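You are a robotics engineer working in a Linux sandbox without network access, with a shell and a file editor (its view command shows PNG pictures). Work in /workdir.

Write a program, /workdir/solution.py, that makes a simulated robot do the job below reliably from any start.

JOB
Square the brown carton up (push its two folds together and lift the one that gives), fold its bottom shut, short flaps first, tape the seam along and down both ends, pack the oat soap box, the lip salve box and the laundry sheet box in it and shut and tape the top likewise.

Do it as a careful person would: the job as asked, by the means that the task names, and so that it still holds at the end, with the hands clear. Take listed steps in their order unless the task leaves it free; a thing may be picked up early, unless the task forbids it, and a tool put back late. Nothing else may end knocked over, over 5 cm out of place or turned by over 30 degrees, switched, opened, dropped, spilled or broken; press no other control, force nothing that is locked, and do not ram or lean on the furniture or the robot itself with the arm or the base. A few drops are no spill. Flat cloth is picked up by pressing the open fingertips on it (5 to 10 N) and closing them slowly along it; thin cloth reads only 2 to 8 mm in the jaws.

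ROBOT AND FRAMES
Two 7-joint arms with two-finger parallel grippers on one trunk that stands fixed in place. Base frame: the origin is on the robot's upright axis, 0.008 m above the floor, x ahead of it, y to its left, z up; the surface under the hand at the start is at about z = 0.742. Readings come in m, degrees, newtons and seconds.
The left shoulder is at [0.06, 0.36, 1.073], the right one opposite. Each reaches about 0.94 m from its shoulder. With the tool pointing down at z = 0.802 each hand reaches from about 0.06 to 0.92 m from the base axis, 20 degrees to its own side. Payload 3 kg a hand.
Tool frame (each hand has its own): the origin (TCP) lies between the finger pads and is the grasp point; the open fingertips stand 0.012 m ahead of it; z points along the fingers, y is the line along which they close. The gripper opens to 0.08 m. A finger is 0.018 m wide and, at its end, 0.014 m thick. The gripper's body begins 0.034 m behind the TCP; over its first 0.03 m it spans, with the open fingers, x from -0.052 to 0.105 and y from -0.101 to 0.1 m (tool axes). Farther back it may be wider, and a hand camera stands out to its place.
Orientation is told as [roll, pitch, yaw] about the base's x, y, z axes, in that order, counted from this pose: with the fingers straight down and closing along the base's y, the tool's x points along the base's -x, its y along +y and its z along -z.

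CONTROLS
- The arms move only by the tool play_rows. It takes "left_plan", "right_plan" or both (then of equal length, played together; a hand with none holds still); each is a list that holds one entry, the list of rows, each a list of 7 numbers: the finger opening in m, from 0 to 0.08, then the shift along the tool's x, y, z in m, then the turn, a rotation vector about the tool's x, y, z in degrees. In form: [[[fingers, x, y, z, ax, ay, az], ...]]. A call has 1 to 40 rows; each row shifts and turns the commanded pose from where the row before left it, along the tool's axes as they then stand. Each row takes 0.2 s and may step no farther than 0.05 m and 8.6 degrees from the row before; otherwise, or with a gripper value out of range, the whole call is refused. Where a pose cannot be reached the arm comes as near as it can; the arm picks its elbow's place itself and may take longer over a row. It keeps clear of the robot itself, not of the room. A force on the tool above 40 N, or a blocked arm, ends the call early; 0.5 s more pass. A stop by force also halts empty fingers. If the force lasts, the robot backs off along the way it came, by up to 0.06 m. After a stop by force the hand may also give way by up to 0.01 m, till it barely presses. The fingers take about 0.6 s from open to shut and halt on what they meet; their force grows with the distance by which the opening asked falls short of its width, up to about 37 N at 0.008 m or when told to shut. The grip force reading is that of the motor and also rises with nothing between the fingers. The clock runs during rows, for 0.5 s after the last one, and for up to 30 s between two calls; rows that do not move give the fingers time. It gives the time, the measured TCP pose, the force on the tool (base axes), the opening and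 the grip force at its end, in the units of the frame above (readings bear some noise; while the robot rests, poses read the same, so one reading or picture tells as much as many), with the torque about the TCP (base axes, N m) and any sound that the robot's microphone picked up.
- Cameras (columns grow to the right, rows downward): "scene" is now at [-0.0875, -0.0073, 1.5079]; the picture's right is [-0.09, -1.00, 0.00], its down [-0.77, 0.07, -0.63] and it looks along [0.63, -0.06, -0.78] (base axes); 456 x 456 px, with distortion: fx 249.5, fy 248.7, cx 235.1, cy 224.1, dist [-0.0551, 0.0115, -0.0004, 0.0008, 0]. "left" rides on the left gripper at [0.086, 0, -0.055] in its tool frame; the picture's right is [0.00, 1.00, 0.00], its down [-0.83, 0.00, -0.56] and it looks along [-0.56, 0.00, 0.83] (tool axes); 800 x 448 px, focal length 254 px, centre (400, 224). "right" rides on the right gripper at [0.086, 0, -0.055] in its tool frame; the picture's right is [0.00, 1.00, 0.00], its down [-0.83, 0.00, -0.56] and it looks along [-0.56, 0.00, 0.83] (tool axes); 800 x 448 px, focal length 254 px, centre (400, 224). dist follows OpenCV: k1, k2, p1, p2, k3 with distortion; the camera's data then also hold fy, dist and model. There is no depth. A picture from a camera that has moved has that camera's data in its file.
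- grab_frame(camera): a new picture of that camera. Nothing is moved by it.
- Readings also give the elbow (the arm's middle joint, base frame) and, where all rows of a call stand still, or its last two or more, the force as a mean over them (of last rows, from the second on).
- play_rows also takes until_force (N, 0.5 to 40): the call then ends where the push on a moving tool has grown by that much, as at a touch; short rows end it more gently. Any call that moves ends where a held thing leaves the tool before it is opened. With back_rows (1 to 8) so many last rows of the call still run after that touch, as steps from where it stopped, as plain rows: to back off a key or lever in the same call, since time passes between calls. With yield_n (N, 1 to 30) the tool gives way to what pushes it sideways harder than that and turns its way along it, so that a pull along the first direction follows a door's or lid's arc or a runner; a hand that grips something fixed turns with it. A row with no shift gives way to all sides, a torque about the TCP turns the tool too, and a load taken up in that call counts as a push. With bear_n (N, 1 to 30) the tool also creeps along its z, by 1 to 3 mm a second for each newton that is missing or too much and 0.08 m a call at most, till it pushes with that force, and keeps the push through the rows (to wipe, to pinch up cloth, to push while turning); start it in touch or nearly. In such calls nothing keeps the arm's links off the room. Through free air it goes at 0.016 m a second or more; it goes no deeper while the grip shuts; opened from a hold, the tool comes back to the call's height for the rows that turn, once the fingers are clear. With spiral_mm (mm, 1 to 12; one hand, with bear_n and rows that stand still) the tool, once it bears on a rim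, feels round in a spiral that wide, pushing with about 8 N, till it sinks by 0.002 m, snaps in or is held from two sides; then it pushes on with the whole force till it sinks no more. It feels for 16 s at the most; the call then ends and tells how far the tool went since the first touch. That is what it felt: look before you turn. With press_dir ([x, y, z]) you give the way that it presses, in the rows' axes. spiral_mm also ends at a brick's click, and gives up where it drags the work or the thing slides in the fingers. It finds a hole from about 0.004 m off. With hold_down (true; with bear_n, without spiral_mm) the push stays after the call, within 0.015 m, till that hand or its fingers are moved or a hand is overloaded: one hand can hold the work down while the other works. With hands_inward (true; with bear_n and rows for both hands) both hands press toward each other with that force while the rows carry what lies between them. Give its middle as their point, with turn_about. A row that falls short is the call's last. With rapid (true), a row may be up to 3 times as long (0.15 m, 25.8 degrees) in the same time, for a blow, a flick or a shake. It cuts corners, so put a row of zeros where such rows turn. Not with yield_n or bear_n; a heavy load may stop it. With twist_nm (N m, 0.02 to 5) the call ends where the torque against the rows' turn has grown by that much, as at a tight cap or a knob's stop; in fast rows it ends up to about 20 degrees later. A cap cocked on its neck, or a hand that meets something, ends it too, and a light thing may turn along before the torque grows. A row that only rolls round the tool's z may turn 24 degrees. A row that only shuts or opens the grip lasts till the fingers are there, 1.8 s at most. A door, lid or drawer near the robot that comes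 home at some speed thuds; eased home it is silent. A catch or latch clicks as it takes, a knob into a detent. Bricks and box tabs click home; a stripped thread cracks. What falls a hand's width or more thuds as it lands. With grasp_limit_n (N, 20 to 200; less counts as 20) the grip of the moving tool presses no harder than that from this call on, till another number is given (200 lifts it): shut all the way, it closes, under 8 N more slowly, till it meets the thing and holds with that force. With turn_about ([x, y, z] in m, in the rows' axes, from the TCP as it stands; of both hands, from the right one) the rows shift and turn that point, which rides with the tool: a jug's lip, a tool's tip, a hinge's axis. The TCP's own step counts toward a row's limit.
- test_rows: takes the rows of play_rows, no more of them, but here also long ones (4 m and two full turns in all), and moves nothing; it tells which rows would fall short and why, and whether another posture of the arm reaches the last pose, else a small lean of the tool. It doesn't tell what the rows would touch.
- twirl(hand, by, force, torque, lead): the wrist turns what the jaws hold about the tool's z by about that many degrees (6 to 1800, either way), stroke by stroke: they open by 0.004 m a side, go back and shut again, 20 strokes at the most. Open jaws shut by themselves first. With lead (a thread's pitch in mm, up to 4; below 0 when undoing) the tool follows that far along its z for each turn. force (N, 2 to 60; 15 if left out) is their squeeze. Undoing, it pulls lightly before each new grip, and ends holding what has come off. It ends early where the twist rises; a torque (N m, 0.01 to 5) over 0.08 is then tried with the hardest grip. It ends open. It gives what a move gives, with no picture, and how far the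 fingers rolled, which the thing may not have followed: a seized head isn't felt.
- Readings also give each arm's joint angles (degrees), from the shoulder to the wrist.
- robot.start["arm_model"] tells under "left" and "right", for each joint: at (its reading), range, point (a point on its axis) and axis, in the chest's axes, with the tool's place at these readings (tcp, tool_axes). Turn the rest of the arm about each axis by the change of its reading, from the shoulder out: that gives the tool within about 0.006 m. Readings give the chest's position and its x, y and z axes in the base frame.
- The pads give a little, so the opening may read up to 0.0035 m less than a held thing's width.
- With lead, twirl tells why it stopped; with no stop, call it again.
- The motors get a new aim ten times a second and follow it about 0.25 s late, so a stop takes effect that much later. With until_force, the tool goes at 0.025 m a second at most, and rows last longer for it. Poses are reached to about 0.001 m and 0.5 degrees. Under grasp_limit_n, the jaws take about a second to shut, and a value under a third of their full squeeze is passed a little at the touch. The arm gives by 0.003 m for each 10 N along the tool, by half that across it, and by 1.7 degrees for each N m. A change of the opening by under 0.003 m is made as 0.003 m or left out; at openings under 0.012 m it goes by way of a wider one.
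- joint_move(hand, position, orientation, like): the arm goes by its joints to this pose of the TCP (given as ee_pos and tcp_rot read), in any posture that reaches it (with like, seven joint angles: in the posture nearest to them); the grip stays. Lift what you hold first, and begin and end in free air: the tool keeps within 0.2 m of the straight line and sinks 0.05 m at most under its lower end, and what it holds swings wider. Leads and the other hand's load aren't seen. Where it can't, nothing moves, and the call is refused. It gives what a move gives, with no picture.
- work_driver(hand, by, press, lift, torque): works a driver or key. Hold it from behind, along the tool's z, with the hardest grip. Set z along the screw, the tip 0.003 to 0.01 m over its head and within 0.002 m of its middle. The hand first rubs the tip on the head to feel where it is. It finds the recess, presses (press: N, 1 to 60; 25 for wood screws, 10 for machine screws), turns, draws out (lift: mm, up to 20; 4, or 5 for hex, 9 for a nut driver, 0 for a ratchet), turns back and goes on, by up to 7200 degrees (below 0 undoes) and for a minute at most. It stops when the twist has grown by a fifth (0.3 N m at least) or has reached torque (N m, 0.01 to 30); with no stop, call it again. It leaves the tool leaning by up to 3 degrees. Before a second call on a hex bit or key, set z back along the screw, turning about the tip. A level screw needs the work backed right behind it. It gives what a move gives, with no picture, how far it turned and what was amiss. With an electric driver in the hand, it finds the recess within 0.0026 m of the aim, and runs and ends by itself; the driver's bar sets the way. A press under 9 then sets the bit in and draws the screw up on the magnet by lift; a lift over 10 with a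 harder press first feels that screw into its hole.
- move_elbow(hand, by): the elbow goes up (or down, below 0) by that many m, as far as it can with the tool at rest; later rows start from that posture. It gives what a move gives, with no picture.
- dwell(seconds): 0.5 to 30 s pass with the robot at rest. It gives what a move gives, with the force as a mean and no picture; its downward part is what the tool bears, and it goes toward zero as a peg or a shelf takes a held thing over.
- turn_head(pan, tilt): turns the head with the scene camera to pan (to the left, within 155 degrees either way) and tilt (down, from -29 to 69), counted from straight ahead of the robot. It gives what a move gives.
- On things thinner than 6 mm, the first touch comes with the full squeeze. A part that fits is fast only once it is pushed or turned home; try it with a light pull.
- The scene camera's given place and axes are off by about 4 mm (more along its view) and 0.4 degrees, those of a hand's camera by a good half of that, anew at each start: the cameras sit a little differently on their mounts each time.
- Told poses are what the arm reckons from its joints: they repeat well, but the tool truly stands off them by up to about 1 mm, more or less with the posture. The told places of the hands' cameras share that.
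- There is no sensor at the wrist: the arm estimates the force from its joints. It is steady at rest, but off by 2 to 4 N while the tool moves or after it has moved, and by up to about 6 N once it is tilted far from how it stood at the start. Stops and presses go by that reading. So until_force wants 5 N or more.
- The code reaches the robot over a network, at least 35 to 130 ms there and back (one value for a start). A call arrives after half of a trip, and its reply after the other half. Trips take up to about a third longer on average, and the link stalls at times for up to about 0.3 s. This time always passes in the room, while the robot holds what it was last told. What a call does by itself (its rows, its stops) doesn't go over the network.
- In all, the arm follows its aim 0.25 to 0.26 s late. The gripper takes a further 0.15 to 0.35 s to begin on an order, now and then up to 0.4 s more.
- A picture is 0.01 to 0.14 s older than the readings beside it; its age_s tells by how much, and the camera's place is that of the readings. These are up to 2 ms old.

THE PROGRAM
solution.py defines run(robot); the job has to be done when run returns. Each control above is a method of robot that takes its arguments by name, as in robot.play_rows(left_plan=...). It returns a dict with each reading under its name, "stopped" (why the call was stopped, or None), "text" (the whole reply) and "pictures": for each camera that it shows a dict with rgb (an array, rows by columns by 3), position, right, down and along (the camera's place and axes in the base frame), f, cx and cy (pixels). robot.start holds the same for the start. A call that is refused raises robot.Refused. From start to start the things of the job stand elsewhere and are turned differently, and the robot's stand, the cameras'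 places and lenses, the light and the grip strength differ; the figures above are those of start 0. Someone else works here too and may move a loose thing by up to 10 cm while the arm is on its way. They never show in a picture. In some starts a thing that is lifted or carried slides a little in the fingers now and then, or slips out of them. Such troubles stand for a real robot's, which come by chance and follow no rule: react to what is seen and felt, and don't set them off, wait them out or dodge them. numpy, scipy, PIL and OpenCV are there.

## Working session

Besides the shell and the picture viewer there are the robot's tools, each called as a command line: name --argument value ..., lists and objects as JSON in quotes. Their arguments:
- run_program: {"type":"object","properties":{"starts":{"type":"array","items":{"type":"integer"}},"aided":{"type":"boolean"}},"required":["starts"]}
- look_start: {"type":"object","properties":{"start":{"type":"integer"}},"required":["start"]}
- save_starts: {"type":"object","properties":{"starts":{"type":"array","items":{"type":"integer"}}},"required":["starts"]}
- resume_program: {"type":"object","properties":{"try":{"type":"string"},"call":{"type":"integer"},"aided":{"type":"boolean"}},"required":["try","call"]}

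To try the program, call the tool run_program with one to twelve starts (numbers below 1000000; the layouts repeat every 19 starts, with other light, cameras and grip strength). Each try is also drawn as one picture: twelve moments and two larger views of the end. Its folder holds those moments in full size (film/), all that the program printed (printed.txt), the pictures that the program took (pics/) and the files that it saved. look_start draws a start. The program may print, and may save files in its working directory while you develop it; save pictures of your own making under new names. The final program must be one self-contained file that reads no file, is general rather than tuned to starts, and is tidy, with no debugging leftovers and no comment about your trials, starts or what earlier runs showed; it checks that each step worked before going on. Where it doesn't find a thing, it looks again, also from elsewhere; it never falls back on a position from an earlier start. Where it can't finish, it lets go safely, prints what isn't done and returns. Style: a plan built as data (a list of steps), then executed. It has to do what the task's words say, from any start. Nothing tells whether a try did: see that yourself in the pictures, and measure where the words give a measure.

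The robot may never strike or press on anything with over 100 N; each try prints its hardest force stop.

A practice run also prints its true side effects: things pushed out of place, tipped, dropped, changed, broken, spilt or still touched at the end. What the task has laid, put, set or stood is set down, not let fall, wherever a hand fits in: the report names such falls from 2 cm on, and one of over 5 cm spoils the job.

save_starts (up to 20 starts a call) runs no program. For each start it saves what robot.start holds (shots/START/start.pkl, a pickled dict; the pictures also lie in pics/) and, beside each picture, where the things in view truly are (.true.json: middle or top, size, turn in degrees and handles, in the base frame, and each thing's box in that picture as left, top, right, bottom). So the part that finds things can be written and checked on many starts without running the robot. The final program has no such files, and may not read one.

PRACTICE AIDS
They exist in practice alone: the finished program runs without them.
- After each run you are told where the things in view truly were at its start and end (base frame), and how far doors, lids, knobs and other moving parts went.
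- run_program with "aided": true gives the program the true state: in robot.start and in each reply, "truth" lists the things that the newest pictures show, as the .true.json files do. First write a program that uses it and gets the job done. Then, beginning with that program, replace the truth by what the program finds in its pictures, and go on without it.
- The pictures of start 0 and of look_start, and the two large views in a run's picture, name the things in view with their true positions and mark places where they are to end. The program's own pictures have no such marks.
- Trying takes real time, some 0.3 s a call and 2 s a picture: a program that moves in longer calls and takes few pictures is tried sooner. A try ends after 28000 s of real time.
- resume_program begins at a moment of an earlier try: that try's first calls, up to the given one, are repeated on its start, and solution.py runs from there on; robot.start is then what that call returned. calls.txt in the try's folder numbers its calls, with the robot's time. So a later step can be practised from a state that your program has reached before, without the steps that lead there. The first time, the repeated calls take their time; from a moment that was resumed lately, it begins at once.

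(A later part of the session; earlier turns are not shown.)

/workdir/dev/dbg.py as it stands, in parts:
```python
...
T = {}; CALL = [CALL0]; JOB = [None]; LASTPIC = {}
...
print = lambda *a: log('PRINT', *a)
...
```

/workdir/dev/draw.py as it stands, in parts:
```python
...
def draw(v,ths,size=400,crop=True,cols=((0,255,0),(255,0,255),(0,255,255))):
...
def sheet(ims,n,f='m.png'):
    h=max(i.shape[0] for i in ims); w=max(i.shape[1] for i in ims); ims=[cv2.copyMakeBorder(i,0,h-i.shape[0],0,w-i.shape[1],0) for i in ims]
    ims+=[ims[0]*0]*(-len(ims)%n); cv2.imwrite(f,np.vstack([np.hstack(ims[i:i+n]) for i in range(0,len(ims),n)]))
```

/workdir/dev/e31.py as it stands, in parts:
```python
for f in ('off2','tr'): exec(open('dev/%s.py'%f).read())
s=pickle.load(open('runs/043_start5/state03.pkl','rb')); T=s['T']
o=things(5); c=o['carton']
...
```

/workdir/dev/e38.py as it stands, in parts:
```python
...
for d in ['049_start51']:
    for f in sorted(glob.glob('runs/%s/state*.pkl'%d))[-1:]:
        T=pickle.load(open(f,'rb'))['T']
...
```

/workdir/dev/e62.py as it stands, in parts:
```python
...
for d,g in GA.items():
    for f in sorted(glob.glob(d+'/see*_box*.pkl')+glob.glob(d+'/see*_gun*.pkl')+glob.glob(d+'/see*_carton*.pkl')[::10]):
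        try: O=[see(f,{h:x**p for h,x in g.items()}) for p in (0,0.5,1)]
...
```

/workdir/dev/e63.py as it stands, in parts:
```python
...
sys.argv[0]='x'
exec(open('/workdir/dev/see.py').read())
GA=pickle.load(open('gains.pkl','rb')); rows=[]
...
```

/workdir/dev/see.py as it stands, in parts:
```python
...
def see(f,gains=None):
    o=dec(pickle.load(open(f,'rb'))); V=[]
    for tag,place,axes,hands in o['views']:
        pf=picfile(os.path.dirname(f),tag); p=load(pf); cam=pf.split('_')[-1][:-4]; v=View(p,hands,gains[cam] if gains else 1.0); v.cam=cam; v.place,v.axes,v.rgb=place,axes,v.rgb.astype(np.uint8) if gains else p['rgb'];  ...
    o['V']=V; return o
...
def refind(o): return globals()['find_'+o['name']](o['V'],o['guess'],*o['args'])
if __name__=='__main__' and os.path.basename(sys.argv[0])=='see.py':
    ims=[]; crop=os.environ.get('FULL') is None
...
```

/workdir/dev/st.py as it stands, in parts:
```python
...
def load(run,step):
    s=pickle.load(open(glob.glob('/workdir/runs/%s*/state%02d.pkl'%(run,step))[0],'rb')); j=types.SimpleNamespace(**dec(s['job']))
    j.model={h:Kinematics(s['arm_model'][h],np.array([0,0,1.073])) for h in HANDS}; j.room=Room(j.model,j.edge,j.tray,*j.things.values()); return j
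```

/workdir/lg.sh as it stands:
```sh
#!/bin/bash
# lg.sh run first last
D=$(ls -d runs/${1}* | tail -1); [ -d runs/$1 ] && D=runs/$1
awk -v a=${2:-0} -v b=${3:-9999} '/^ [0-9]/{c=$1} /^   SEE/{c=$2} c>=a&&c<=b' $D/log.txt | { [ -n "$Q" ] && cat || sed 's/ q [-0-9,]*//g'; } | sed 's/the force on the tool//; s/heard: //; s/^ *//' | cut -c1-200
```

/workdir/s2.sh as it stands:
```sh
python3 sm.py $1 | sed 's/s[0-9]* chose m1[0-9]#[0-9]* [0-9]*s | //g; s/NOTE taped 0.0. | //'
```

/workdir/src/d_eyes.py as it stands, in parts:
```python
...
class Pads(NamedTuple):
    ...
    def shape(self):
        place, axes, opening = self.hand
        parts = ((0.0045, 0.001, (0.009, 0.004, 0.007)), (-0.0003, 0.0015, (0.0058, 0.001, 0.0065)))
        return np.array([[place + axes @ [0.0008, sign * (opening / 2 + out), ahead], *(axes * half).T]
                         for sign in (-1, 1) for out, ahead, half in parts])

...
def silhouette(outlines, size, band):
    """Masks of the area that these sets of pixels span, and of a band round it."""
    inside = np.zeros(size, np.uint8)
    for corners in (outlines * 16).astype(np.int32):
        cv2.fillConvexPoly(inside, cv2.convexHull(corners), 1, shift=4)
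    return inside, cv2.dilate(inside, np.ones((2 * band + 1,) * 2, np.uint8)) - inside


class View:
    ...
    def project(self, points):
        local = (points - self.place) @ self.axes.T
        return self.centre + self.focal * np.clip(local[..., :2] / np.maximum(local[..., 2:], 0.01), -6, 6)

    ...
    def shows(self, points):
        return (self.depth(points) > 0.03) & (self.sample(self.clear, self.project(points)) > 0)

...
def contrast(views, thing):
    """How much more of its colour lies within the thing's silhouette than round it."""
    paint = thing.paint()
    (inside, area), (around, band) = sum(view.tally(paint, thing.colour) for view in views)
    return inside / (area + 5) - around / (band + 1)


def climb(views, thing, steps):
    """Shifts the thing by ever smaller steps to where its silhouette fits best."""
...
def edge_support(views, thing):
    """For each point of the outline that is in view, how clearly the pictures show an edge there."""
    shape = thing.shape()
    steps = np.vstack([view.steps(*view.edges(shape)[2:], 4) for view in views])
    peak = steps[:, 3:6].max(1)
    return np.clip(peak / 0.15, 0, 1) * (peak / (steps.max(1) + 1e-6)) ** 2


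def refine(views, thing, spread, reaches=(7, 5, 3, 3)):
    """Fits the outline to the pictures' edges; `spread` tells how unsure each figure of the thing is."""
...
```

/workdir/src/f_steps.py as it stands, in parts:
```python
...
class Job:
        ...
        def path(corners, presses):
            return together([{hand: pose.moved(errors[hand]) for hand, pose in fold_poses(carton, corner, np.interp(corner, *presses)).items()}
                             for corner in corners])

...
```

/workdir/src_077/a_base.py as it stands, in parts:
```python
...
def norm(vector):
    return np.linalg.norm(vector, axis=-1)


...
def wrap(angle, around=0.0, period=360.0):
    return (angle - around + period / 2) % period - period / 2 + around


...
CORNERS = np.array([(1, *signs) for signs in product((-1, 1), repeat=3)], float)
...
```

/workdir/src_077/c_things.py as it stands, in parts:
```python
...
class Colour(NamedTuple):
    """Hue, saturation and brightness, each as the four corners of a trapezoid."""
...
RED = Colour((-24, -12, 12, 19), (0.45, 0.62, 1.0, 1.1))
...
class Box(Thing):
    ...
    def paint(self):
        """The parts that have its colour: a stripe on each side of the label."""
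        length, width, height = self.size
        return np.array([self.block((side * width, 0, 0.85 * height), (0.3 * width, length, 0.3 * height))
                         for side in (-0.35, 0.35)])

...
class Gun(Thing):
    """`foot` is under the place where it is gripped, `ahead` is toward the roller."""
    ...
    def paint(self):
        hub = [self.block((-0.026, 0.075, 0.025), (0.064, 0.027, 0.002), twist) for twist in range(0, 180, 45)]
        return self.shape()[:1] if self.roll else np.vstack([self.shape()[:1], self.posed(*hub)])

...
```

run_program --starts '[133,140,141,142,143,145,147,150]' --aided true

```text
start 133: the program ran to its end; ended at 682 s after 375 calls; force stops 0; side effects: none; picture: runs/078_start133/film.png
truly, at the start (base frame, m): brown carton middle [0.635, -0.165, 0.744], turned -86.0 degrees; oat soap box middle [0.562, 0.257, 0.762], turned -156.0 degrees; brown carton inside top [0.59, -0.168, 0.821], turned -86.0 degrees; lip salve box middle [0.592, 0.178, 0.757], turned -165.0 degrees; laundry sheet box middle [0.619, 0.103, 0.761], turned -158.0 degrees; brown carton back bottom flap middle [0.558, -0.321, 0.753], turned to 0.0 degrees (shut 90.0, open 0.0); brown carton back wall middle [0.646, -0.314, 0.753], turned to 178.0 degrees (shut 90.0, open 0.0); toiletries tray middle [0.59, 0.182, 0.747], turned -160.0 degrees; brown carton front bottom flap middle [0.546, -0.171, 0.744], turned to 0.0 degrees (shut 90.0, open 0.0); brown carton left bottom flap middle [0.548, -0.136, 0.751], turned to 0.0 degrees (shut 90.0, open 0.0); brown carton back top flap middle [0.735, -0.307, 0.753], turned to 0.0 degrees (shut 90.0, open 0.0); brown carton left wall middle [0.632, -0.13, 0.751],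 turned to 2.0 degrees (shut 90.0, open 0.0); brown carton front top flap middle [0.724, -0.158, 0.744], turned to 0.0 degrees (shut 90.0, open 0.0); brown carton left top flap middle [0.717, -0.123, 0.751], turned to 0.0 degrees (shut 90.0, open 0.0); orange t-shirt middle [0.924, 0.31, 0.778], its own corners (two of the hem, then the upper outer ends) [[0.937, 0.232, 0.748], [0.922, 0.303, 0.748], [1.017, 0.369, 0.747], [0.854, 0.248, 0.747]], the middle of its top edge [0.939, 0.396, 0.751], 21% lying open; red tape gun middle [0.753, -0.576, 0.771], turned 2.0 degrees
truly, at the end (base frame, m): brown carton middle [0.648, -0.157, 0.869], turned 21.0 degrees; oat soap box middle [0.562, 0.257, 0.762], turned -156.0 degrees; brown carton inside top [0.621, -0.085, 0.913], turned 21.0 degrees; lip salve box middle [0.592, 0.178, 0.757], turned -165.0 degrees; laundry sheet box middle [0.619, 0.103, 0.761], turned -158.0 degrees; toiletries tray middle [0.59, 0.182, 0.747], turned -160.0 degrees; brown carton back wall middle [0.6, -0.011, 0.869], turned to 92.6 degrees (shut 90.0, open 0.0); brown carton back bottom flap middle [0.613, -0.047, 0.919], turned to 90.3 degrees (shut 90.0, open 0.0); red tape gun middle [0.69, -0.579, 0.77], turned -6.0 degrees; brown carton left bottom flap middle [0.556, -0.112, 0.916], turned to 90.0 degrees (shut 90.0, open 0.0); brown carton left wall middle [0.519, -0.124, 0.869], turned to 87.4 degrees (shut 90.0, open 0.0)
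truly, parts that move: brown carton back bottom flap turns from 90 (shut) to 0 (open) degrees: 0 at the start, -1.5 to 90.3 on the way, 90.3 at the end; brown carton back wall turns from 90 (shut) to 0 (open) degrees: 178 at the start, 46.6 to 178 on the way, 92.6 at the end; brown carton front bottom flap turns from 90 (shut) to 0 (open) degrees: 0 at the start, -1.3 to 90.3 on the way, 90.3 at the end; brown carton left bottom flap turns from 90 (shut) to 0 (open) degrees: 0 at the start, 0 to 144.9 on the way, 90 at the end; brown carton back top flap turns from 90 (shut) to 0 (open) degrees: 0 at the start, 0 to 1.3 on the way, 1.2 at the end; brown carton left wall turns from 90 (shut) to 0 (open) degrees: 2 at the start, 2 to 133.4 on the way, 87.4 at the end; brown carton front top flap turns from 90 (shut) to 0 (open) degrees: 0 at the start, 0 to 1.1 on the way, 1.1 at the end; brown carton left top flap turns from 90 (shut) to 0 (open) degrees: 0 at the start, 0 to 0.1 on the way, 0.1 at the end

start 140: the program ran to its end; ended at 1001 s after 503 calls; force stops 0; side effects: none; picture: runs/078_start140/film.png
truly, at the start (base frame, m): brown carton middle [0.648, -0.218, 0.752], turned -73.0 degrees; oat soap box middle [0.645, 0.068, 0.771], turned -11.0 degrees; brown carton inside top [0.605, -0.232, 0.829], turned -73.0 degrees; lip salve box middle [0.667, 0.149, 0.766], turned -20.0 degrees; laundry sheet box middle [0.687, 0.227, 0.77], turned -13.0 degrees; brown carton back bottom flap middle [0.607, -0.388, 0.761], turned to 0.0 degrees (shut 90.0, open 0.0); brown carton back wall middle [0.692, -0.362, 0.761], turned to 178.0 degrees (shut 90.0, open 0.0); brown carton front bottom flap middle [0.563, -0.245, 0.752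], turned to 0.0 degrees (shut 90.0, open 0.0); brown carton left bottom flap middle [0.556, -0.21, 0.759], turned to 0.0 degrees (shut 90.0, open 0.0); brown carton left wall middle [0.637, -0.185, 0.759], turned to 2.0 degrees (shut 90.0, open 0.0); brown carton back top flap middle [0.777, -0.335, 0.761], turned to 0.0 degrees (shut 90.0, open 0.0); toiletries tray middle [0.666, 0.146, 0.756], turned -15.0 degrees; brown carton front top flap middle [0.733, -0.192, 0.752], turned to 0.0 degrees (shut 90.0, open 0.0); brown carton left top flap middle [0.718, -0.16, 0.759], turned to 0.0 degrees (shut 90.0, open 0.0); red tape gun middle [0.713, -0.591, 0.78], turned 3.0 degrees
truly, at the end (base frame, m): brown carton middle [0.645, -0.314, 0.803], turned -170.0 degrees; brown carton right top flap middle [0.556, -0.251, 0.85], turned to 90.0 degrees (shut 90.0, open 0.0); brown carton front top flap middle [0.638, -0.276, 0.853], turned to 90.3 degrees (shut 90.0, open 0.0); brown carton right wall middle [0.519, -0.259, 0.803], turned to 87.8 degrees (shut 90.0, open 0.0); brown carton back top flap middle [0.619, -0.201, 0.853], turned to 90.3 degrees (shut 90.0, open 0.0); toiletries tray middle [0.666, 0.146, 0.756], turned -15.0 degrees
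truly, parts that move: brown carton back bottom flap turns from 90 (shut) to 0 (open) degrees: 0 at the start, -0.4 to 90.3 on the way, 90 at the end; brown carton back wall turns from 90 (shut) to 0 (open) degrees: 178 at the start, 46 to 178 on the way, 92.2 at the end; brown carton front bottom flap turns from 90 (shut) to 0 (open) degrees: 0 at the start, 0 to 90.3 on the way, 90 at the end; brown carton left bottom flap turns from 90 (shut) to 0 (open) degrees: 0 at the start, 0 to 144.2 on the way, 89.7 at the end; brown carton left wall turns from 90 (shut) to 0 (open) degrees: 2 at the start, 2 to 134 on the way, 87.8 at the end; brown carton back top flap turns from 90 (shut) to 0 (open) degrees: 0 at the start, -103.1 to 90.3 on the way, 90.3 at the end; brown carton front top flap turns from 90 (shut) to 0 (open) degrees: 0 at the start, -103 to 90.3 on the way, 90.3 at the end; brown carton left top flap turns from 90 (shut) to 0 (open) degrees: 0 at the start, 0 to 143 on the way, 90 at the end

start 141: the program ran to its end; ended at 860 s after 440 calls; force stops 0; side effects: none; picture: runs/078_start141/film.png
truly, at the start (base frame, m): brown carton middle [0.724, -0.098, 0.751], turned -79.0 degrees; oat soap box middle [0.787, 0.174, 0.769], turned 74.0 degrees; brown carton inside top [0.68, -0.106, 0.828], turned -79.0 degrees; lip salve box middle [0.708, 0.202, 0.764], turned 65.0 degrees; laundry sheet box middle [0.633, 0.23, 0.768], turned 72.0 degrees; brown carton back bottom flap middle [0.666, -0.262, 0.76], turned to 0.0 degrees (shut 90.0, open 0.0); brown carton front bottom flap middle [0.637, -0.115, 0.751], turned to 0.0 degrees (shut 90.0, open 0.0); brown carton left bottom flap middle [0.634, -0.08, 0.758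], turned to 0.0 degrees (shut 90.0, open 0.0); brown carton back wall middle [0.753, -0.245, 0.76], turned to 178.0 degrees (shut 90.0, open 0.0); toiletries tray middle [0.712, 0.201, 0.754], turned 70.0 degrees; brown carton left wall middle [0.717, -0.063, 0.758], turned to 2.0 degrees (shut 90.0, open 0.0); brown carton back top flap middle [0.84, -0.228, 0.76], turned to 0.0 degrees (shut 90.0, open 0.0); brown carton front top flap middle [0.811, -0.081, 0.751], turned to 0.0 degrees (shut 90.0, open 0.0); brown carton left top flap middle [0.801, -0.047, 0.758], turned to 0.0 degrees (shut 90.0, open 0.0); red tape gun middle [0.671, -0.558, 0.778], turned -10.0 degrees
truly, at the end (base frame, m): brown carton middle [0.662, -0.204, 0.802], turned -170.0 degrees; red tape gun middle [0.674, -0.556, 0.778], turned -9.0 degrees
truly, parts that move: brown carton back bottom flap turns from 90 (shut) to 0 (open) degrees: 0 at the start, -0.3 to 90.3 on the way, 90 at the end; brown carton front bottom flap turns from 90 (shut) to 0 (open) degrees: 0 at the start, 0 to 90.3 on the way, 90 at the end; brown carton left bottom flap turns from 90 (shut) to 0 (open) degrees: 0 at the start, 0 to 143 on the way, 89.7 at the end; brown carton back wall turns from 90 (shut) to 0 (open) degrees: 178 at the start, 46.2 to 178 on the way, 91.9 at the end; brown carton left wall turns from 90 (shut) to 0 (open) degrees: 2 at the start, 2 to 133.8 on the way, 88.1 at the end; brown carton back top flap turns from 90 (shut) to 0 (open) degrees: 0 at the start, -102 to 90.3 on the way, 90.3 at the end; brown carton front top flap turns from 90 (shut) to 0 (open) degrees: 0 at the start, -102.4 to 90.3 on the way, 90.2 at the end; brown carton left top flap turns from 90 (shut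) to 0 (open) degrees: 0 at the start, 0 to 143 on the way, 90 at the end

start 142: the program ran to its end; ended at 1053 s after 534 calls; force stops 0; side effects: none; picture: runs/078_start142/film.png
truly, at the start (base frame, m): brown carton middle [0.628, -0.282, 0.753], turned -63.0 degrees; oat soap box middle [0.67, 0.023, 0.771], turned -10.0 degrees; brown carton inside top [0.589, -0.302, 0.829], turned -63.0 degrees; lip salve box middle [0.691, 0.104, 0.766], turned -19.0 degrees; laundry sheet box middle [0.711, 0.182, 0.77], turned -12.0 degrees; toiletries tray middle [0.69, 0.1, 0.756], turned -14.0 degrees; brown carton back bottom flap middle [0.618, -0.456, 0.762], turned to 0.0 degrees (shut 90.0, open 0.0); brown carton front bottom flap middle [0.549, -0.323, 0.753], turned to 0.0 degrees (shut 90.0, open 0.0); brown carton left bottom flap middle [0.537, -0.29, 0.759], turned to 0.0 degrees (shut 90.0, open 0.0); brown carton back wall middle [0.697, -0.416, 0.762], turned to 178.0 degrees (shut 90.0, open 0.0); brown carton left wall middle [0.612, -0.251, 0.759], turned to 2.0 degrees (shut 90.0, open 0.0); brown carton back top flap middle [0.776, -0.375, 0.762], turned to 0.0 degrees (shut 90.0, open 0.0); brown carton front top flap middle [0.707, -0.242, 0.753], turned to 0.0 degrees (shut 90.0, open 0.0); brown carton left top flap middle [0.688, -0.212, 0.759], turned to 0.0 degrees (shut 90.0, open 0.0); red tape gun middle [0.667, -0.62, 0.78], turned 21.0 degrees; orange t-shirt middle [1.004, 0.213, 0.787], its own corners (two of the hem, then the upper outer ends) [[1.005, 0.134, 0.756], [1.0, 0.206, 0.756], [1.104, 0.258, 0.756], [0.925, 0.161, 0.756]], the middle of its top edge [1.03, 0.296, 0.76], 21% lying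 open
truly, at the end (base frame, m): brown carton middle [0.619, -0.326, 0.803], turned -170.0 degrees; brown carton right top flap middle [0.531, -0.262, 0.85], turned to 90.0 degrees (shut 90.0, open 0.0); brown carton front top flap middle [0.613, -0.288, 0.854], turned to 90.3 degrees (shut 90.0, open 0.0); brown carton right wall middle [0.494, -0.269, 0.803], turned to 88.5 degrees (shut 90.0, open 0.0); brown carton back top flap middle [0.596, -0.212, 0.854], turned to 90.3 degrees (shut 90.0, open 0.0); red tape gun middle [0.667, -0.619, 0.78], turned 22.0 degrees; brown carton left top flap middle [0.677, -0.238, 0.85], turned to 90.0 degrees (shut 90.0, open 0.0)
truly, parts that move: brown carton back bottom flap turns from 90 (shut) to 0 (open) degrees: 0 at the start, -0.7 to 90.3 on the way, 90 at the end; brown carton front bottom flap turns from 90 (shut) to 0 (open) degrees: 0 at the start, 0 to 90.3 on the way, 90 at the end; brown carton left bottom flap turns from 90 (shut) to 0 (open) degrees: 0 at the start, 0 to 144.3 on the way, 89.7 at the end; brown carton back wall turns from 90 (shut) to 0 (open) degrees: 178 at the start, 46.1 to 178 on the way, 91.5 at the end; brown carton left wall turns from 90 (shut) to 0 (open) degrees: 2 at the start, 2 to 133.9 on the way, 88.5 at the end; brown carton back top flap turns from 90 (shut) to 0 (open) degrees: 0 at the start, -102.6 to 90.3 on the way, 90.3 at the end; brown carton front top flap turns from 90 (shut) to 0 (open) degrees: 0 at the start, -102.9 to 90.3 on the way, 90.3 at the end; brown carton left top flap turns from 90 (shut) to 0 (open) degrees: 0 at the start, 0 to 145.7 on the way, 90 at the end

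start 143: the program ran to its end; ended at 837 s after 425 calls; force stops 0; side effects: none; picture: runs/078_start143/film.png
truly, at the start (base frame, m): brown carton middle [0.635, -0.09, 0.762], turned -88.0 degrees; oat soap box middle [0.723, 0.227, 0.78], turned 91.0 degrees; brown carton inside top [0.59, -0.092, 0.838], turned -88.0 degrees; lip salve box middle [0.639, 0.232, 0.775], turned 82.0 degrees; laundry sheet box middle [0.559, 0.236, 0.779], turned 89.0 degrees; brown carton back wall middle [0.641, -0.239, 0.771], turned to 178.0 degrees (shut 90.0, open 0.0); brown carton back top flap middle [0.73, -0.236, 0.771], turned to 0.0 degrees (shut 90.0, open 0.0); brown carton back bottom flap middle [0.552, -0.243, 0.771], turned to 0.0 degrees (shut 90.0, open 0.0); brown carton left wall middle [0.633, -0.055, 0.768], turned to 2.0 degrees (shut 90.0, open 0.0); brown carton front top flap middle [0.723, -0.086, 0.762], turned to 0.0 degrees (shut 90.0, open 0.0); brown carton front bottom flap middle [0.546, -0.093, 0.762], turned to 0.0 degrees (shut 90.0, open 0.0); toiletries tray middle [0.643, 0.232, 0.765], turned 87.0 degrees; brown carton left top flap middle [0.718, -0.051, 0.768], turned to 0.0 degrees (shut 90.0, open 0.0); brown carton left bottom flap middle [0.548, -0.058, 0.768], turned to 0.0 degrees (shut 90.0, open 0.0); red tape gun middle [0.767, -0.457, 0.789], turned -9.0 degrees
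truly, at the end (base frame, m): brown carton middle [0.65, -0.128, 0.812], turned 160.0 degrees; toiletries tray middle [0.643, 0.232, 0.765], turned 87.0 degrees; brown carton right top flap middle [0.604, -0.028, 0.859], turned to 90.0 degrees (shut 90.0, open 0.0); brown carton right wall middle [0.567, -0.017, 0.812], turned to 87.5 degrees (shut 90.0, open 0.0)
truly, parts that move: brown carton back wall turns from 90 (shut) to 0 (open) degrees: 178 at the start, 46.2 to 178 on the way, 92.5 at the end; brown carton back top flap turns from 90 (shut) to 0 (open) degrees: 0 at the start, -101.9 to 90.3 on the way, 90.3 at the end; brown carton back bottom flap turns from 90 (shut) to 0 (open) degrees: 0 at the start, -0.2 to 90.3 on the way, 90 at the end; brown carton left wall turns from 90 (shut) to 0 (open) degrees: 2 at the start, 2 to 133.8 on the way, 87.5 at the end; brown carton front top flap turns from 90 (shut) to 0 (open) degrees: 0 at the start, -101.8 to 90.3 on the way, 90.2 at the end; brown carton front bottom flap turns from 90 (shut) to 0 (open) degrees: 0 at the start, 0 to 90.3 on the way, 90 at the end; brown carton left top flap turns from 90 (shut) to 0 (open) degrees: 0 at the start, 0 to 144.4 on the way, 90 at the end; brown carton left bottom flap turns from 90 (shut) to 0 (open) degrees: 0 at the start, 0 to 144.6 on the way, 89.7 at the end

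start 145: the program ran to its end; ended at 1012 s after 525 calls; force stops 0; side effects: none; picture: runs/078_start145/film.png
truly, at the start (base frame, m): brown carton middle [0.686, 0.025, 0.746], turned -101.0 degrees; oat soap box middle [0.521, 0.427, 0.765], turned -168.0 degrees; brown carton inside top [0.643, 0.034, 0.823], turned -101.0 degrees; lip salve box middle [0.533, 0.344, 0.76], turned -177.0 degrees; laundry sheet box middle [0.544, 0.265, 0.764], turned -170.0 degrees; brown carton back wall middle [0.657, -0.122, 0.755], turned to 178.0 degrees (shut 90.0, open 0.0); brown carton back top flap middle [0.745, -0.139, 0.755], turned to 0.0 degrees (shut 90.0, open 0.0); brown carton back bottom flap middle [0.57, -0.105, 0.755], turned to 0.0 degrees (shut 90.0, open 0.0); brown carton right bottom flap middle [0.567, -0.14, 0.749], turned to -0.0 degrees (shut 90.0, open 0.0); toiletries tray middle [0.532, 0.348, 0.75], turned -172.0 degrees; red tape gun middle [0.709, -0.389, 0.774], turned 7.0 degrees; brown carton front top flap middle [0.774, 0.008, 0.746], turned to 0.0 degrees (shut 90.0, open 0.0); brown carton front bottom flap middle [0.599, 0.043, 0.746], turned to 0.0 degrees (shut 90.0, open 0.0); brown carton left wall middle [0.693, 0.06, 0.753], turned to 2.0 degrees (shut 90.0, open 0.0); brown carton left top flap middle [0.776, 0.043, 0.753], turned to 0.0 degrees (shut 90.0, open 0.0); brown carton left bottom flap middle [0.61, 0.076, 0.753], turned to 0.0 degrees (shut 90.0, open 0.0)
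truly, at the end (base frame, m): brown carton middle [0.654, -0.091, 0.797], turned -170.0 degrees; toiletries tray middle [0.532, 0.348, 0.75], turned -172.0 degrees; brown carton back top flap middle [0.628, 0.021, 0.847], turned to 90.3 degrees (shut 90.0, open 0.0); brown carton back wall middle [0.621, 0.059, 0.797], turned to 92.5 degrees (shut 90.0, open 0.0); brown carton right top flap middle [0.565, -0.028, 0.844], turned to 90.0 degrees (shut 90.0, open 0.0); brown carton right wall middle [0.528, -0.036, 0.797], turned to 87.5 degrees (shut 90.0, open 0.0)
truly, parts that move: brown carton back wall turns from 90 (shut) to 0 (open) degrees: 178 at the start, 46.3 to 178 on the way, 92.5 at the end; brown carton back top flap turns from 90 (shut) to 0 (open) degrees: 0 at the start, -102.4 to 90.3 on the way, 90.3 at the end; brown carton back bottom flap turns from 90 (shut) to 0 (open) degrees: 0 at the start, -1.5 to 90.3 on the way, 90 at the end; brown carton right bottom flap turns from 90 (shut) to 0 (open) degrees: -0 at the start, -0 to 144.8 on the way, 89.7 at the end; brown carton front top flap turns from 90 (shut) to 0 (open) degrees: 0 at the start, -102.6 to 90.3 on the way, 90.3 at the end; brown carton front bottom flap turns from 90 (shut) to 0 (open) degrees: 0 at the start, -1.5 to 90.3 on the way, 90 at the end; brown carton left wall turns from 90 (shut) to 0 (open) degrees: 2 at the start, 2 to 133.7 on the way, 87.5 at the end; brown carton left top flap turns from 90 (shut) to 0 (open) degrees: 0 at the start, 0 to 143.9 on the way, 90 at the end

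start 147: the program ran to its end; ended at 962 s after 485 calls; force stops 0; side effects: none; picture: runs/078_start147/film.png
truly, at the start (base frame, m): brown carton middle [0.608, -0.033, 0.743], turned -98.0 degrees; oat soap box middle [0.643, 0.22, 0.761], turned 59.0 degrees; brown carton inside top [0.563, -0.027, 0.819], turned -98.0 degrees; lip salve box middle [0.574, 0.269, 0.756], turned 50.0 degrees; laundry sheet box middle [0.509, 0.315, 0.76], turned 57.0 degrees; brown carton back wall middle [0.587, -0.181, 0.752], turned to 178.0 degrees (shut 90.0, open 0.0); brown carton back top flap middle [0.675, -0.193, 0.752], turned to 0.0 degrees (shut 90.0, open 0.0); brown carton back bottom flap middle [0.499, -0.169, 0.752], turned to 0.0 degrees (shut 90.0, open 0.0); brown carton front top flap middle [0.696, -0.045, 0.743], turned to 0.0 degrees (shut 90.0, open 0.0); brown carton left wall middle [0.612, 0.002, 0.749], turned to 2.0 degrees (shut 90.0, open 0.0); brown carton left top flap middle [0.697, -0.01, 0.749], turned to 0.0 degrees (shut 90.0, open 0.0); brown carton front bottom flap middle [0.52, -0.021, 0.743], turned to 0.0 degrees (shut 90.0, open 0.0); brown carton left bottom flap middle [0.528, 0.014, 0.749], turned to 0.0 degrees (shut 90.0, open 0.0); toiletries tray middle [0.578, 0.267, 0.746], turned 55.0 degrees; carton leaflet middle [0.934, 0.039, 0.874], turned -85.0 degrees; red tape gun middle [0.626, -0.461, 0.77], turned -12.0 degrees
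truly, at the end (base frame, m): brown carton middle [0.638, -0.162, 0.793], turned -160.0 degrees; toiletries tray middle [0.578, 0.267, 0.746], turned 55.0 degrees; red tape gun middle [0.626, -0.459, 0.77], turned -11.0 degrees; brown carton back top flap middle [0.594, -0.055, 0.844], turned to 90.3 degrees (shut 90.0, open 0.0); brown carton back wall middle [0.58, -0.019, 0.793], turned to 92.0 degrees (shut 90.0, open 0.0)
truly, parts that move: brown carton back wall turns from 90 (shut) to 0 (open) degrees: 178 at the start, 46.1 to 178 on the way, 92 at the end; brown carton back top flap turns from 90 (shut) to 0 (open) degrees: 0 at the start, -102.1 to 90.3 on the way, 90.3 at the end; brown carton back bottom flap turns from 90 (shut) to 0 (open) degrees: 0 at the start, -1 to 90.3 on the way, 90 at the end; brown carton front top flap turns from 90 (shut) to 0 (open) degrees: 0 at the start, -102.6 to 90.3 on the way, 90.3 at the end; brown carton left wall turns from 90 (shut) to 0 (open) degrees: 2 at the start, 2 to 133.9 on the way, 88 at the end; brown carton left top flap turns from 90 (shut) to 0 (open) degrees: 0 at the start, 0 to 143.8 on the way, 90 at the end; brown carton front bottom flap turns from 90 (shut) to 0 (open) degrees: 0 at the start, -0.5 to 90.3 on the way, 90 at the end; brown carton left bottom flap turns from 90 (shut) to 0 (open) degrees: 0 at the start, 0 to 143.4 on the way, 89.7 at the end

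start 150: the program ran to its end; ended at 997 s after 519 calls; force stops 0; side effects: none; picture: runs/078_start150/film.png
truly, at the start (base frame, m): brown carton middle [0.553, -0.179, 0.75], turned -61.0 degrees; oat soap box middle [0.641, 0.202, 0.768], turned -175.0 degrees; brown carton inside top [0.514, -0.201, 0.827], turned -61.0 degrees; lip salve box middle [0.643, 0.118, 0.763], turned 176.0 degrees; laundry sheet box middle [0.645, 0.038, 0.767], turned -177.0 degrees; toiletries tray middle [0.643, 0.122, 0.753], turned -179.0 degrees; brown carton back bottom flap middle [0.547, -0.353, 0.759], turned to 0.0 degrees (shut 90.0, open 0.0); brown carton back wall middle [0.625, -0.311, 0.759], turned to 178.0 degrees (shut 90.0, open 0.0); brown carton front bottom flap middle [0.475, -0.222, 0.75], turned to 0.0 degrees (shut 90.0, open 0.0); brown carton left bottom flap middle [0.462, -0.189, 0.756], turned to 0.0 degrees (shut 90.0, open 0.0); orange t-shirt middle [0.917, 0.257, 0.784], its own corners (two of the hem, then the upper outer ends) [[0.923, 0.178, 0.754], [0.914, 0.25, 0.754], [1.015, 0.307, 0.753], [0.841, 0.202, 0.753]], the middle of its top edge [0.94, 0.341, 0.757], 21% lying open; brown carton back top flap middle [0.703, -0.269, 0.759], turned to 0.0 degrees (shut 90.0, open 0.0); brown carton left wall middle [0.536, -0.148, 0.756], turned to 2.0 degrees (shut 90.0, open 0.0); washing tub middle [0.927, 0.254, 0.783], turned -90.0 degrees; brown carton left top flap middle [0.611, -0.108, 0.756], turned to 0.0 degrees (shut 90.0, open 0.0); brown carton front top flap middle [0.631, -0.137, 0.75], turned to 0.0 degrees (shut 90.0, open 0.0)
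truly, at the end (base frame, m): brown carton middle [0.611, -0.355, 0.801], turned -170.0 degrees; brown carton right top flap middle [0.523, -0.291, 0.847], turned to 90.0 degrees (shut 90.0, open 0.0); brown carton front top flap middle [0.605, -0.317, 0.851], turned to 90.3 degrees (shut 90.0, open 0.0); brown carton right wall middle [0.486, -0.298, 0.801], turned to 88.2 degrees (shut 90.0, open 0.0); brown carton back top flap middle [0.588, -0.242, 0.851], turned to 90.3 degrees (shut 90.0, open 0.0); red tape gun middle [0.642, -0.607, 0.777], turned 17.0 degrees; brown carton left top flap middle [0.669, -0.268, 0.847], turned to 90.0 degrees (shut 90.0, open 0.0); toiletries tray middle [0.643, 0.122, 0.753], turned -179.0 degrees; brown carton back wall middle [0.581, -0.204, 0.801], turned to 91.8 degrees (shut 90.0, open 0.0)
truly, parts that move: brown carton back bottom flap turns from 90 (shut) to 0 (open) degrees: 0 at the start, -0.1 to 90.3 on the way, 90 at the end; brown carton back wall turns from 90 (shut) to 0 (open) degrees: 178 at the start, 46.1 to 178 on the way, 91.8 at the end; brown carton front bottom flap turns from 90 (shut) to 0 (open) degrees: 0 at the start, 0 to 90.3 on the way, 90 at the end; brown carton left bottom flap turns from 90 (shut) to 0 (open) degrees: 0 at the start, 0 to 144.9 on the way, 89.7 at the end; brown carton back top flap turns from 90 (shut) to 0 (open) degrees: 0 at the start, -102.5 to 90.3 on the way, 90.3 at the end; brown carton left wall turns from 90 (shut) to 0 (open) degrees: 2 at the start, 2 to 134 on the way, 88.2 at the end; brown carton left top flap turns from 90 (shut) to 0 (open) degrees: 0 at the start, 0 to 142.5 on the way, 90 at the end; brown carton front top flap turns from 90 (shut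) to 0 (open) degrees: 0 at the start, -103.3 to 90.3 on the way, 90.3 at the end
```

```bash
cd /workdir; bash s2.sh 078 | cut -c1-170 | head -90
```

```text
== 078_start133 s8#205 F1 heard: thud stopped in row 18 (right hand): the held thing left the tool; t | TROUBLE 8 #205 tape put_gun_back lay_gun_down carry stopped in row
== 078_start140 END t1000
== 078_start141 s9#215 carton0 NONE | NOTE pressed 1,1,1,1,1,1,1,1,0 | END t860
== 078_start142 END t1053
== 078_start143 NOTE pressed 1,1,1,1,1,1,1,1,0 | END t837
== 078_start145 s13#371 carton0 NONE | NOTE pressed 1,1,1,1,1,1,1,1,0 | END t1012
== 078_start147 END t962
== 078_start150 END t997
```

```bash
cd /workdir; ./lg.sh 078_start133 198 262 | cut -c1-170; grep TROUBLE runs/078_start133/log.txt | cut -c1-200
```

```text
198 t387 | l 605,-28,935 F -2,3,13 w80.0 | r 387,-174,1035 F 1,2,-4 w22.7
199 t388 | l 605,-28,935 F -2,4,14 w80.0 | r 408,-230,1035 F 0,3,-4 w22.7
200 t390 | l 605,-28,935 F -2,3,13 w80.0 | r 409,-230,1154 F 0,2,-3 w22.7
201 t392 | l 604,-27,977 F -1,2,-1 w80.0
202 t393 | l 561,85,977 F -1,2,1 w80.0
203 t394 | l 562,86,1074 F 1,1,1 w80.0
204 t396 | l 440,270,1103 F 0,1,1 w80.0
205 t401 | r 717,-593,976 F 0,1,0 w0.0 thud stopped in row 18 (right hand): the held thing left the tool; the commanded pose is now the measured one
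TROUBLE 8 #205 tape put_gun_back lay_gun_down carry stopped in row 18 (right hand): the held thing left the tool; the commanded pose is now the measured one
PRINT Could not tape the bottom's seam along and down both ends: stopped in row 18 (right hand): the held thing left the tool; the commanded pose is now the measured one
209 t402 | l 440,270,1103 F -0,1,1 w80.0 | r 717,-594,976 F 0,1,0 w15.0
210 t404 | l 440,270,1133 F 0,-0,-0 w80.0 | r 716,-594,1006 F -0,1,-1 w15.0
211 t405 | r 716,-594,1073 F 1,0,-1 w15.0
212 t407 | r 440,-500,1103 F 1,-1,-1 w15.0
213 t409 | r 440,-500,1103 F 2,-0,-1 w80.0
214 t410 | l 440,270,1103 F -0,0,2 w80.0
215 t412 | r 648,-215,1188 F 0,1,-1 w80.0
216 t414 | l 558,32,1187 F 0,2,1 w80.0
SEE 218 carton r0.25 true (624,-84,742) 110.7 inv c87.4 f90,90,90,90 err -1,1,1/0.6 c0 f0,0,-0,-0 q0.86,0.86
SEE 218 carton r0.25 true (624,-84,742) 110.7 inv c87.4 f90,90,90,90 err -0,1,1/0.3 c-0 f-2,-3,-45,-32 q0.83,0.73
219 t418 | l 440,270,1103 F 0,-1,2 w80.0
220 t420 | r 716,-593,1073 F 1,1,-0 w80.0
221 t422 | r 716,-593,887 F 0,-1,-0 w80.0
SEE 222 gun r0.16 true (682,-652,742) 6.0 roll 180 err NONE 
223 t425 | r 716,-594,1074 F 0,0,0 w80.0
224 t428 | r 693,-727,1095 F 2,1,1 w80.0
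SEE 225 gun r0.6 true (681,-652,742) 6.0 roll 180 err NONE 
226 t431 | r 658,-718,1140 F -1,1,-1 w80.0
SEE 227 gun r0.6 true (681,-649,742) 6.0 roll 180 err NONE 
228 t434 | r 715,-726,1074 F -0,1,-1 w80.0
229 t435 | r 716,-728,1069 F 0,1,1 w80.0
SEE 230 gun r0.6 true (680,-649,742) 5.0 roll 180 err NONE 
231 t438 | r 715,-727,1072 F -0,2,-1 w80.0
232 t440 | r 736,-267,1173 F -0,1,-0 w80.0
SEE 233 gun r0.6 true (680,-649,742) 5.0 roll 180 err NONE 
PRINT Could not tape the bottom's seam along and down both ends: the tape gun is not to be seen
234 t443 | l 440,270,1103 F -1,1,0 w80.0 | r 736,-268,1173 F -0,2,-0 w80.0
235 t444 | l 440,270,1133 F -0,-1,-0 w80.0 | r 736,-270,1202 F -0,0,-1 w80.0
236 t447 | r 440,-500,1103 F 0,-1,-0 w80.0
237 t448 | l 440,270,1102 F -0,1,2 w80.0
238 t451 | r 647,-216,1187 F 1,1,-1 w80.0
239 t454 | l 557,33,1188 F 0,2,-1 w80.0
SEE 241 carton r0.25 true (624,-84,742) 110.7 inv c87.4 f90,90,90,90 err -1,1,1/0.6 c0 f0,0,-0,-0 q0.86,0.88
242 t457 | l 440,270,1103 F -0,2,1 w80.0
243 t459 | r 716,-594,1073 F 0,1,-1 w80.0
244 t462 | r 716,-593,887 F -1,-1,-0 w80.0
SEE 245 gun r0.16 true (676,-640,742) 4.0 roll 180 err NONE 
246 t464 | r 716,-594,1073 F -0,-1,0 w80.0
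247 t467 | r 693,-726,1095 F 1,1,2 w80.0
SEE 248 gun r0.6 true (676,-636,742) 4.0 roll 180 err NONE 
249 t470 | r 659,-718,1140 F 1,0,-2 w80.0
SEE 250 gun r0.6 true (675,-634,742) 4.0 roll 180 err NONE 
251 t474 | r 715,-726,1073 F -2,-1,-0 w80.0
252 t475 | r 716,-728,1068 F 0,0,-0 w80.0
SEE 253 gun r0.6 true (675,-635,742) 3.0 roll 180 err NONE 
254 t478 | r 716,-727,1072 F -1,-0,-1 w80.0
255 t480 | r 736,-268,1172 F 1,1,0 w80.0
SEE 256 gun r0.6 true (675,-635,742) 3.0 roll 180 err NONE 
PRINT Could not tape the bottom's seam along and down both ends: the tape gun is not to be seen
257 t483 | l 440,270,1103 F 1,2,1 w80.0 | r 736,-268,1172 F -1,0,-1 w80.0
258 t484 | l 440,269,1133 F 0,-0,-1 w80.0 | r 735,-271,1202 F -0,0,-0 w80.0
259 t487 | r 440,-500,1102 F 0,-1,-1 w80.0
260 t488 | l 441,269,1103 F 1,1,1 w80.0
261 t491 | r 646,-216,1188 F 1,-1,2 w80.0
262 t494 | l 556,33,1187 F 0,2,1 w80.0
TROUBLE 8 #205 tape put_gun_back lay_gun_down carry stopped in row 18 (right hand): the held thing left the tool; the commanded pose is now the measured one
```

View /workdir/runs/078_start133/film.png

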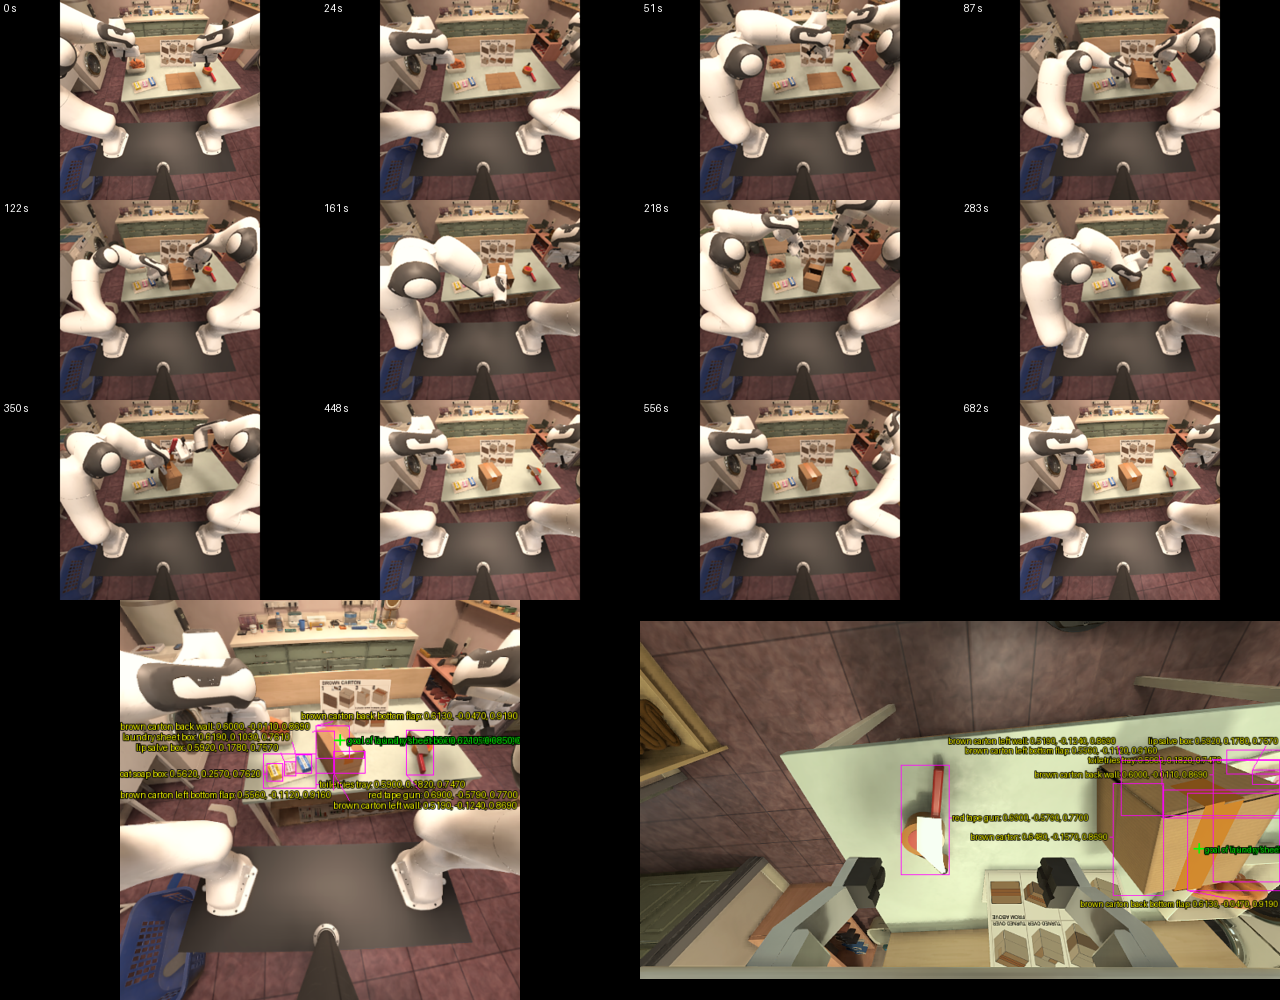

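```bash
cd /workdir; export OMP_NUM_THREADS=1; grep gains runs/078_start1*/log.txt; cat > dev/e64.py <<'E'
import sys
sys.argv[0]='x'
exec(open('/workdir/dev/see.py').read())
d='/workdir/runs/078_start133'
g=pickle.load(open(d+'/state03.pkl','rb'))['gains']; ims=[]
for f in sorted(glob.glob(d+'/see*_gun*'))[:12]:
    o=see(f,g); t=o['true']; V=o['V']
    r=refine(V,climb(V,t,[0.008,0.008,0,5]),[0.01,0.01,0,4]); r2=refine(V,t,[0.01,0.01,0,4]); v=V[0]
    m,_=silhouette(v.project(CORNERS@t.paint()),v.clear.shape,2); m=cv2.erode(m,np.ones((3,3),np.uint8))&v.clear>0; x=v.hsv[m]; x[:,0]=wrap(x[:,0],0)
    print(f[-16:],t.roll,bool(o['found']),[(round(contrast(V,a),2),round(float(edge_support(V,a).mean()),2),round(1000*norm(a.foot-t.foot))) for a in (t,r,r2)],np.percentile(x,[25,50,75],0).T.round(2).tolist() if len(x) else '')
    ims.append(draw(v,[t],330,True))
sheet(ims[:8],4)
E
cd dev; python3 e64.py
```

```text
runs/078_start133/log.txt:   gains 97,103,100 107,97,96
runs/078_start140/log.txt:   gains 99,99,102 98,101,101
runs/078_start141/log.txt:   gains 97,100,103 100,101,99
runs/078_start142/log.txt:   gains 101,102,98 99,98,103
runs/078_start143/log.txt:   gains 97,102,101 100,101,99
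runs/078_start145/log.txt:   gains 100,99,101 100,100,99
runs/078_start147/log.txt:   gains 100,101,100 103,101,97
runs/078_start150/log.txt:   gains 97,99,104 95,99,107
/see014_gun2.pkl 0 False [(np.float64(0.43), 0.88, 0), (np.float64(0.44), 0.93, 2), (np.float64(0.44), 0.93, 2)] [[7.93, 8.49, 9.42], [0.51, 0.55, 0.57], [0.63, 0.8, 0.87]]
/see017_gun3.pkl 0 True [(np.float64(0.73), 0.87, 0), (np.float64(0.75), 0.97, 3), (np.float64(0.75), 0.97, 3)] [[5.93, 6.2, 10.65], [0.59, 0.65, 0.67], [0.4, 0.84, 0.86]]
see138_gun31.pkl 0 True [(np.float64(0.5), 0.88, 0), (np.float64(0.52), 0.97, 2), (np.float64(0.52), 0.97, 2)] [[6.0, 7.59, 13.81], [0.4, 0.59, 0.68], [0.5, 0.66, 0.83]]
see222_gun34.pkl 180 False [(np.float64(0.64), 0.53, 0), (np.float64(0.69), 0.65, 9), (np.float64(0.63), 0.72, 3)] [[5.64, 6.45, 18.46], [0.4, 0.69, 0.71], [0.35, 0.41, 0.52]]
see225_gun35.pkl 180 False [(np.float64(0.31), 0.83, 0), (np.float64(0.32), 0.84, 0), (np.float64(0.32), 0.84, 0)] [[8.26, 10.58, 13.31], [0.42, 0.5, 0.58], [0.34, 0.71, 0.89]]
see227_gun36.pkl 180 False [(np.float64(0.42), 0.89, 0), (np.float64(0.42), 0.88, 0), (np.float64(0.42), 0.89, 0)] [[6.91, 8.48, 12.1], [0.47, 0.55, 0.61], [0.41, 0.74, 0.85]]
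see230_gun37.pkl 180 False [(np.float64(0.45), 0.71, 0), (np.float64(0.45), 0.75, 2), (np.float64(0.45), 0.74, 2)] [[7.23, 8.66, 12.92], [0.51, 0.55, 0.58], [0.33, 0.69, 0.86]]
see233_gun38.pkl 180 False [(np.float64(0.0), nan, 0), (np.float64(0.0), nan, 0), (np.float64(0.0), nan, 0)] 
see245_gun40.pkl 180 False [(np.float64(0.66), 0.65, 0), (np.float64(0.72), 0.71, 7), (np.float64(0.65), 0.74, 3)] [[5.44, 5.99, 14.92], [0.47, 0.69, 0.71], [0.39, 0.46, 0.53]]
see248_gun41.pkl 180 False [(np.float64(0.43), 0.86, 0), (np.float64(0.43), 0.86, 0), (np.float64(0.43), 0.85, 1)] [[7.35, 8.57, 12.31], [0.5, 0.54, 0.59], [0.31, 0.67, 0.81]]
see250_gun42.pkl 180 False [(np.float64(0.51), 0.87, 0), (np.float64(0.51), 0.86, 1), (np.float64(0.51), 0.87, 1)] [[6.7, 7.78, 12.27], [0.52, 0.57, 0.62], [0.34, 0.65, 0.79]]
see253_gun43.pkl 180 False [(np.float64(0.33), 0.86, 0), (np.float64(0.33), 0.82, 0), (np.float64(0.33), 0.82, 0)] [[8.46, 10.12, 14.08], [0.46, 0.51, 0.56], [0.32, 0.7, 0.83]]/workdir/dev/e64.py:10: RuntimeWarning: Mean of empty slice.
  print(f[-16:],t.roll,bool(o['found']),[(round(contrast(V,a),2),round(float(edge_support(V,a).mean()),2),round(1000*norm(a.foot-t.foot))) for a in (t,r,r2)],np.percentile(x,[25,50,75],0).T.round(2).tolist() if len(x) else '')
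numpy/_core/_methods.py:144: RuntimeWarning: invalid value encountered in scalar divide
  ret = ret.dtype.type(ret / rcount)
```

View /workdir/m.png

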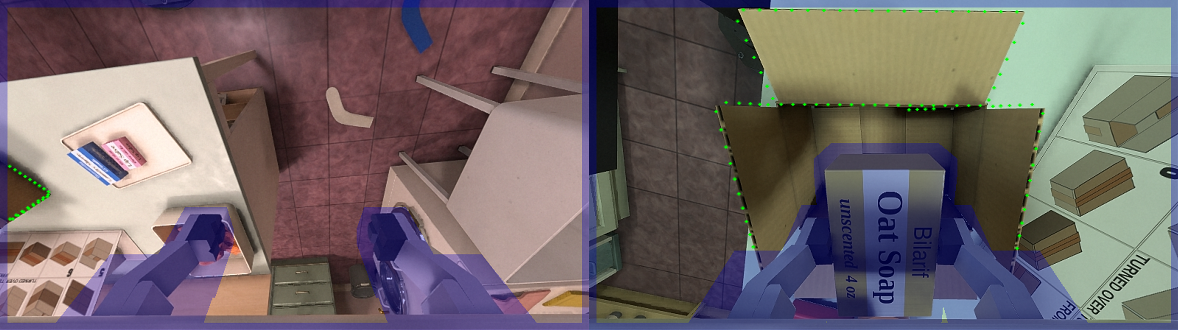

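```bash
cd /workdir; export OMP_NUM_THREADS=1; cat > dev/e65.py <<'E'
import sys,warnings
warnings.simplefilter('ignore')
sys.argv[0]='x'
exec(open('/workdir/dev/see.py').read())
GA=pickle.load(open('/workdir/dev/gains.pkl','rb')); GS={d.split('start')[-1]:{h:x**.5 for h,x in g.items()} for d,g in GA.items()}
def gains(d):
    s=glob.glob(d+'/state*.pkl'); g=pickle.load(open(sorted(s)[-1],'rb')).get('gains') if s else None
    return g or GS.get(d.split('start')[-1])
if __name__=='__main__' and len(sys.argv)==1:
  rows=[]
  C=[RED,Colour((-24,-12,12,19),(0.35,0.52,1,1.1)),Colour((-24,-12,12,19),(0.3,0.48,1,1.1)),Colour((-24,-12,14,21),(0.35,0.52,1,1.1))]
  for d in sorted(glob.glob('/workdir/runs/0[4-9]*')):
    if os.path.basename(d)<'046': continue
    for f in sorted(glob.glob(d+'/see*_gun*'))[:14]:
        try: o=see(f,gains(d))
        except Exception: continue
        t,V=o['true'],o['V']
        if not t or not V[0].shows(t.shape()[None,:2,0]).all(): continue
        r=refine(V,t,[0.01,0.01,0,4]); cs=[]
        for c in C: Gun.colour=c; cs.append(contrast(V,r))
        rows.append((f[14:],t.roll,bool(o['found']),float(edge_support(V,r).mean()),*cs))
  pickle.dump(rows,open('/workdir/dev/gunrows.pkl','wb'))
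  for roll in (0,90,180,270):
    A=np.array([r[2:] for r in rows if r[1]==roll],float)
    if len(A): print(roll,len(A),'\n',np.percentile(A,[0,5,25,50],0).round(2),A[:,0].mean())
E
time python3 dev/e65.py; cp dev/m.png m.png
```

```text
0 288 
 [[0.   0.46 0.27 0.45 0.46 0.45]
 [0.   0.87 0.5  0.65 0.72 0.68]
 [1.   0.94 0.7  0.84 0.86 0.85]
 [1.   0.96 0.78 0.88 0.91 0.89]] 0.8923611111111112
90 13 
 [[1.   0.82 0.78 0.82 0.83 0.83]
 [1.   0.84 0.85 0.86 0.86 0.87]
 [1.   0.85 0.9  0.89 0.89 0.89]
 [1.   0.87 0.9  0.9  0.9  0.9 ]] 1.0
180 37 
 [[0.   0.72 0.32 0.54 0.61 0.57]
 [0.   0.74 0.4  0.61 0.62 0.64]
 [0.   0.86 0.64 0.69 0.7  0.7 ]
 [1.   0.89 0.73 0.77 0.77 0.81]] 0.5675675675675675
270 40 
 [[ 0.    0.24 -0.2  -0.19 -0.19 -0.2 ]
 [ 0.    0.29 -0.1  -0.1  -0.1  -0.1 ]
 [ 0.    0.75  0.62  0.69  0.7   0.72]
 [ 0.    0.81  0.71  0.74  0.76  0.77]] 0.425
real	0m22.808s
user	0m21.885s
sys	0m0.516s
```

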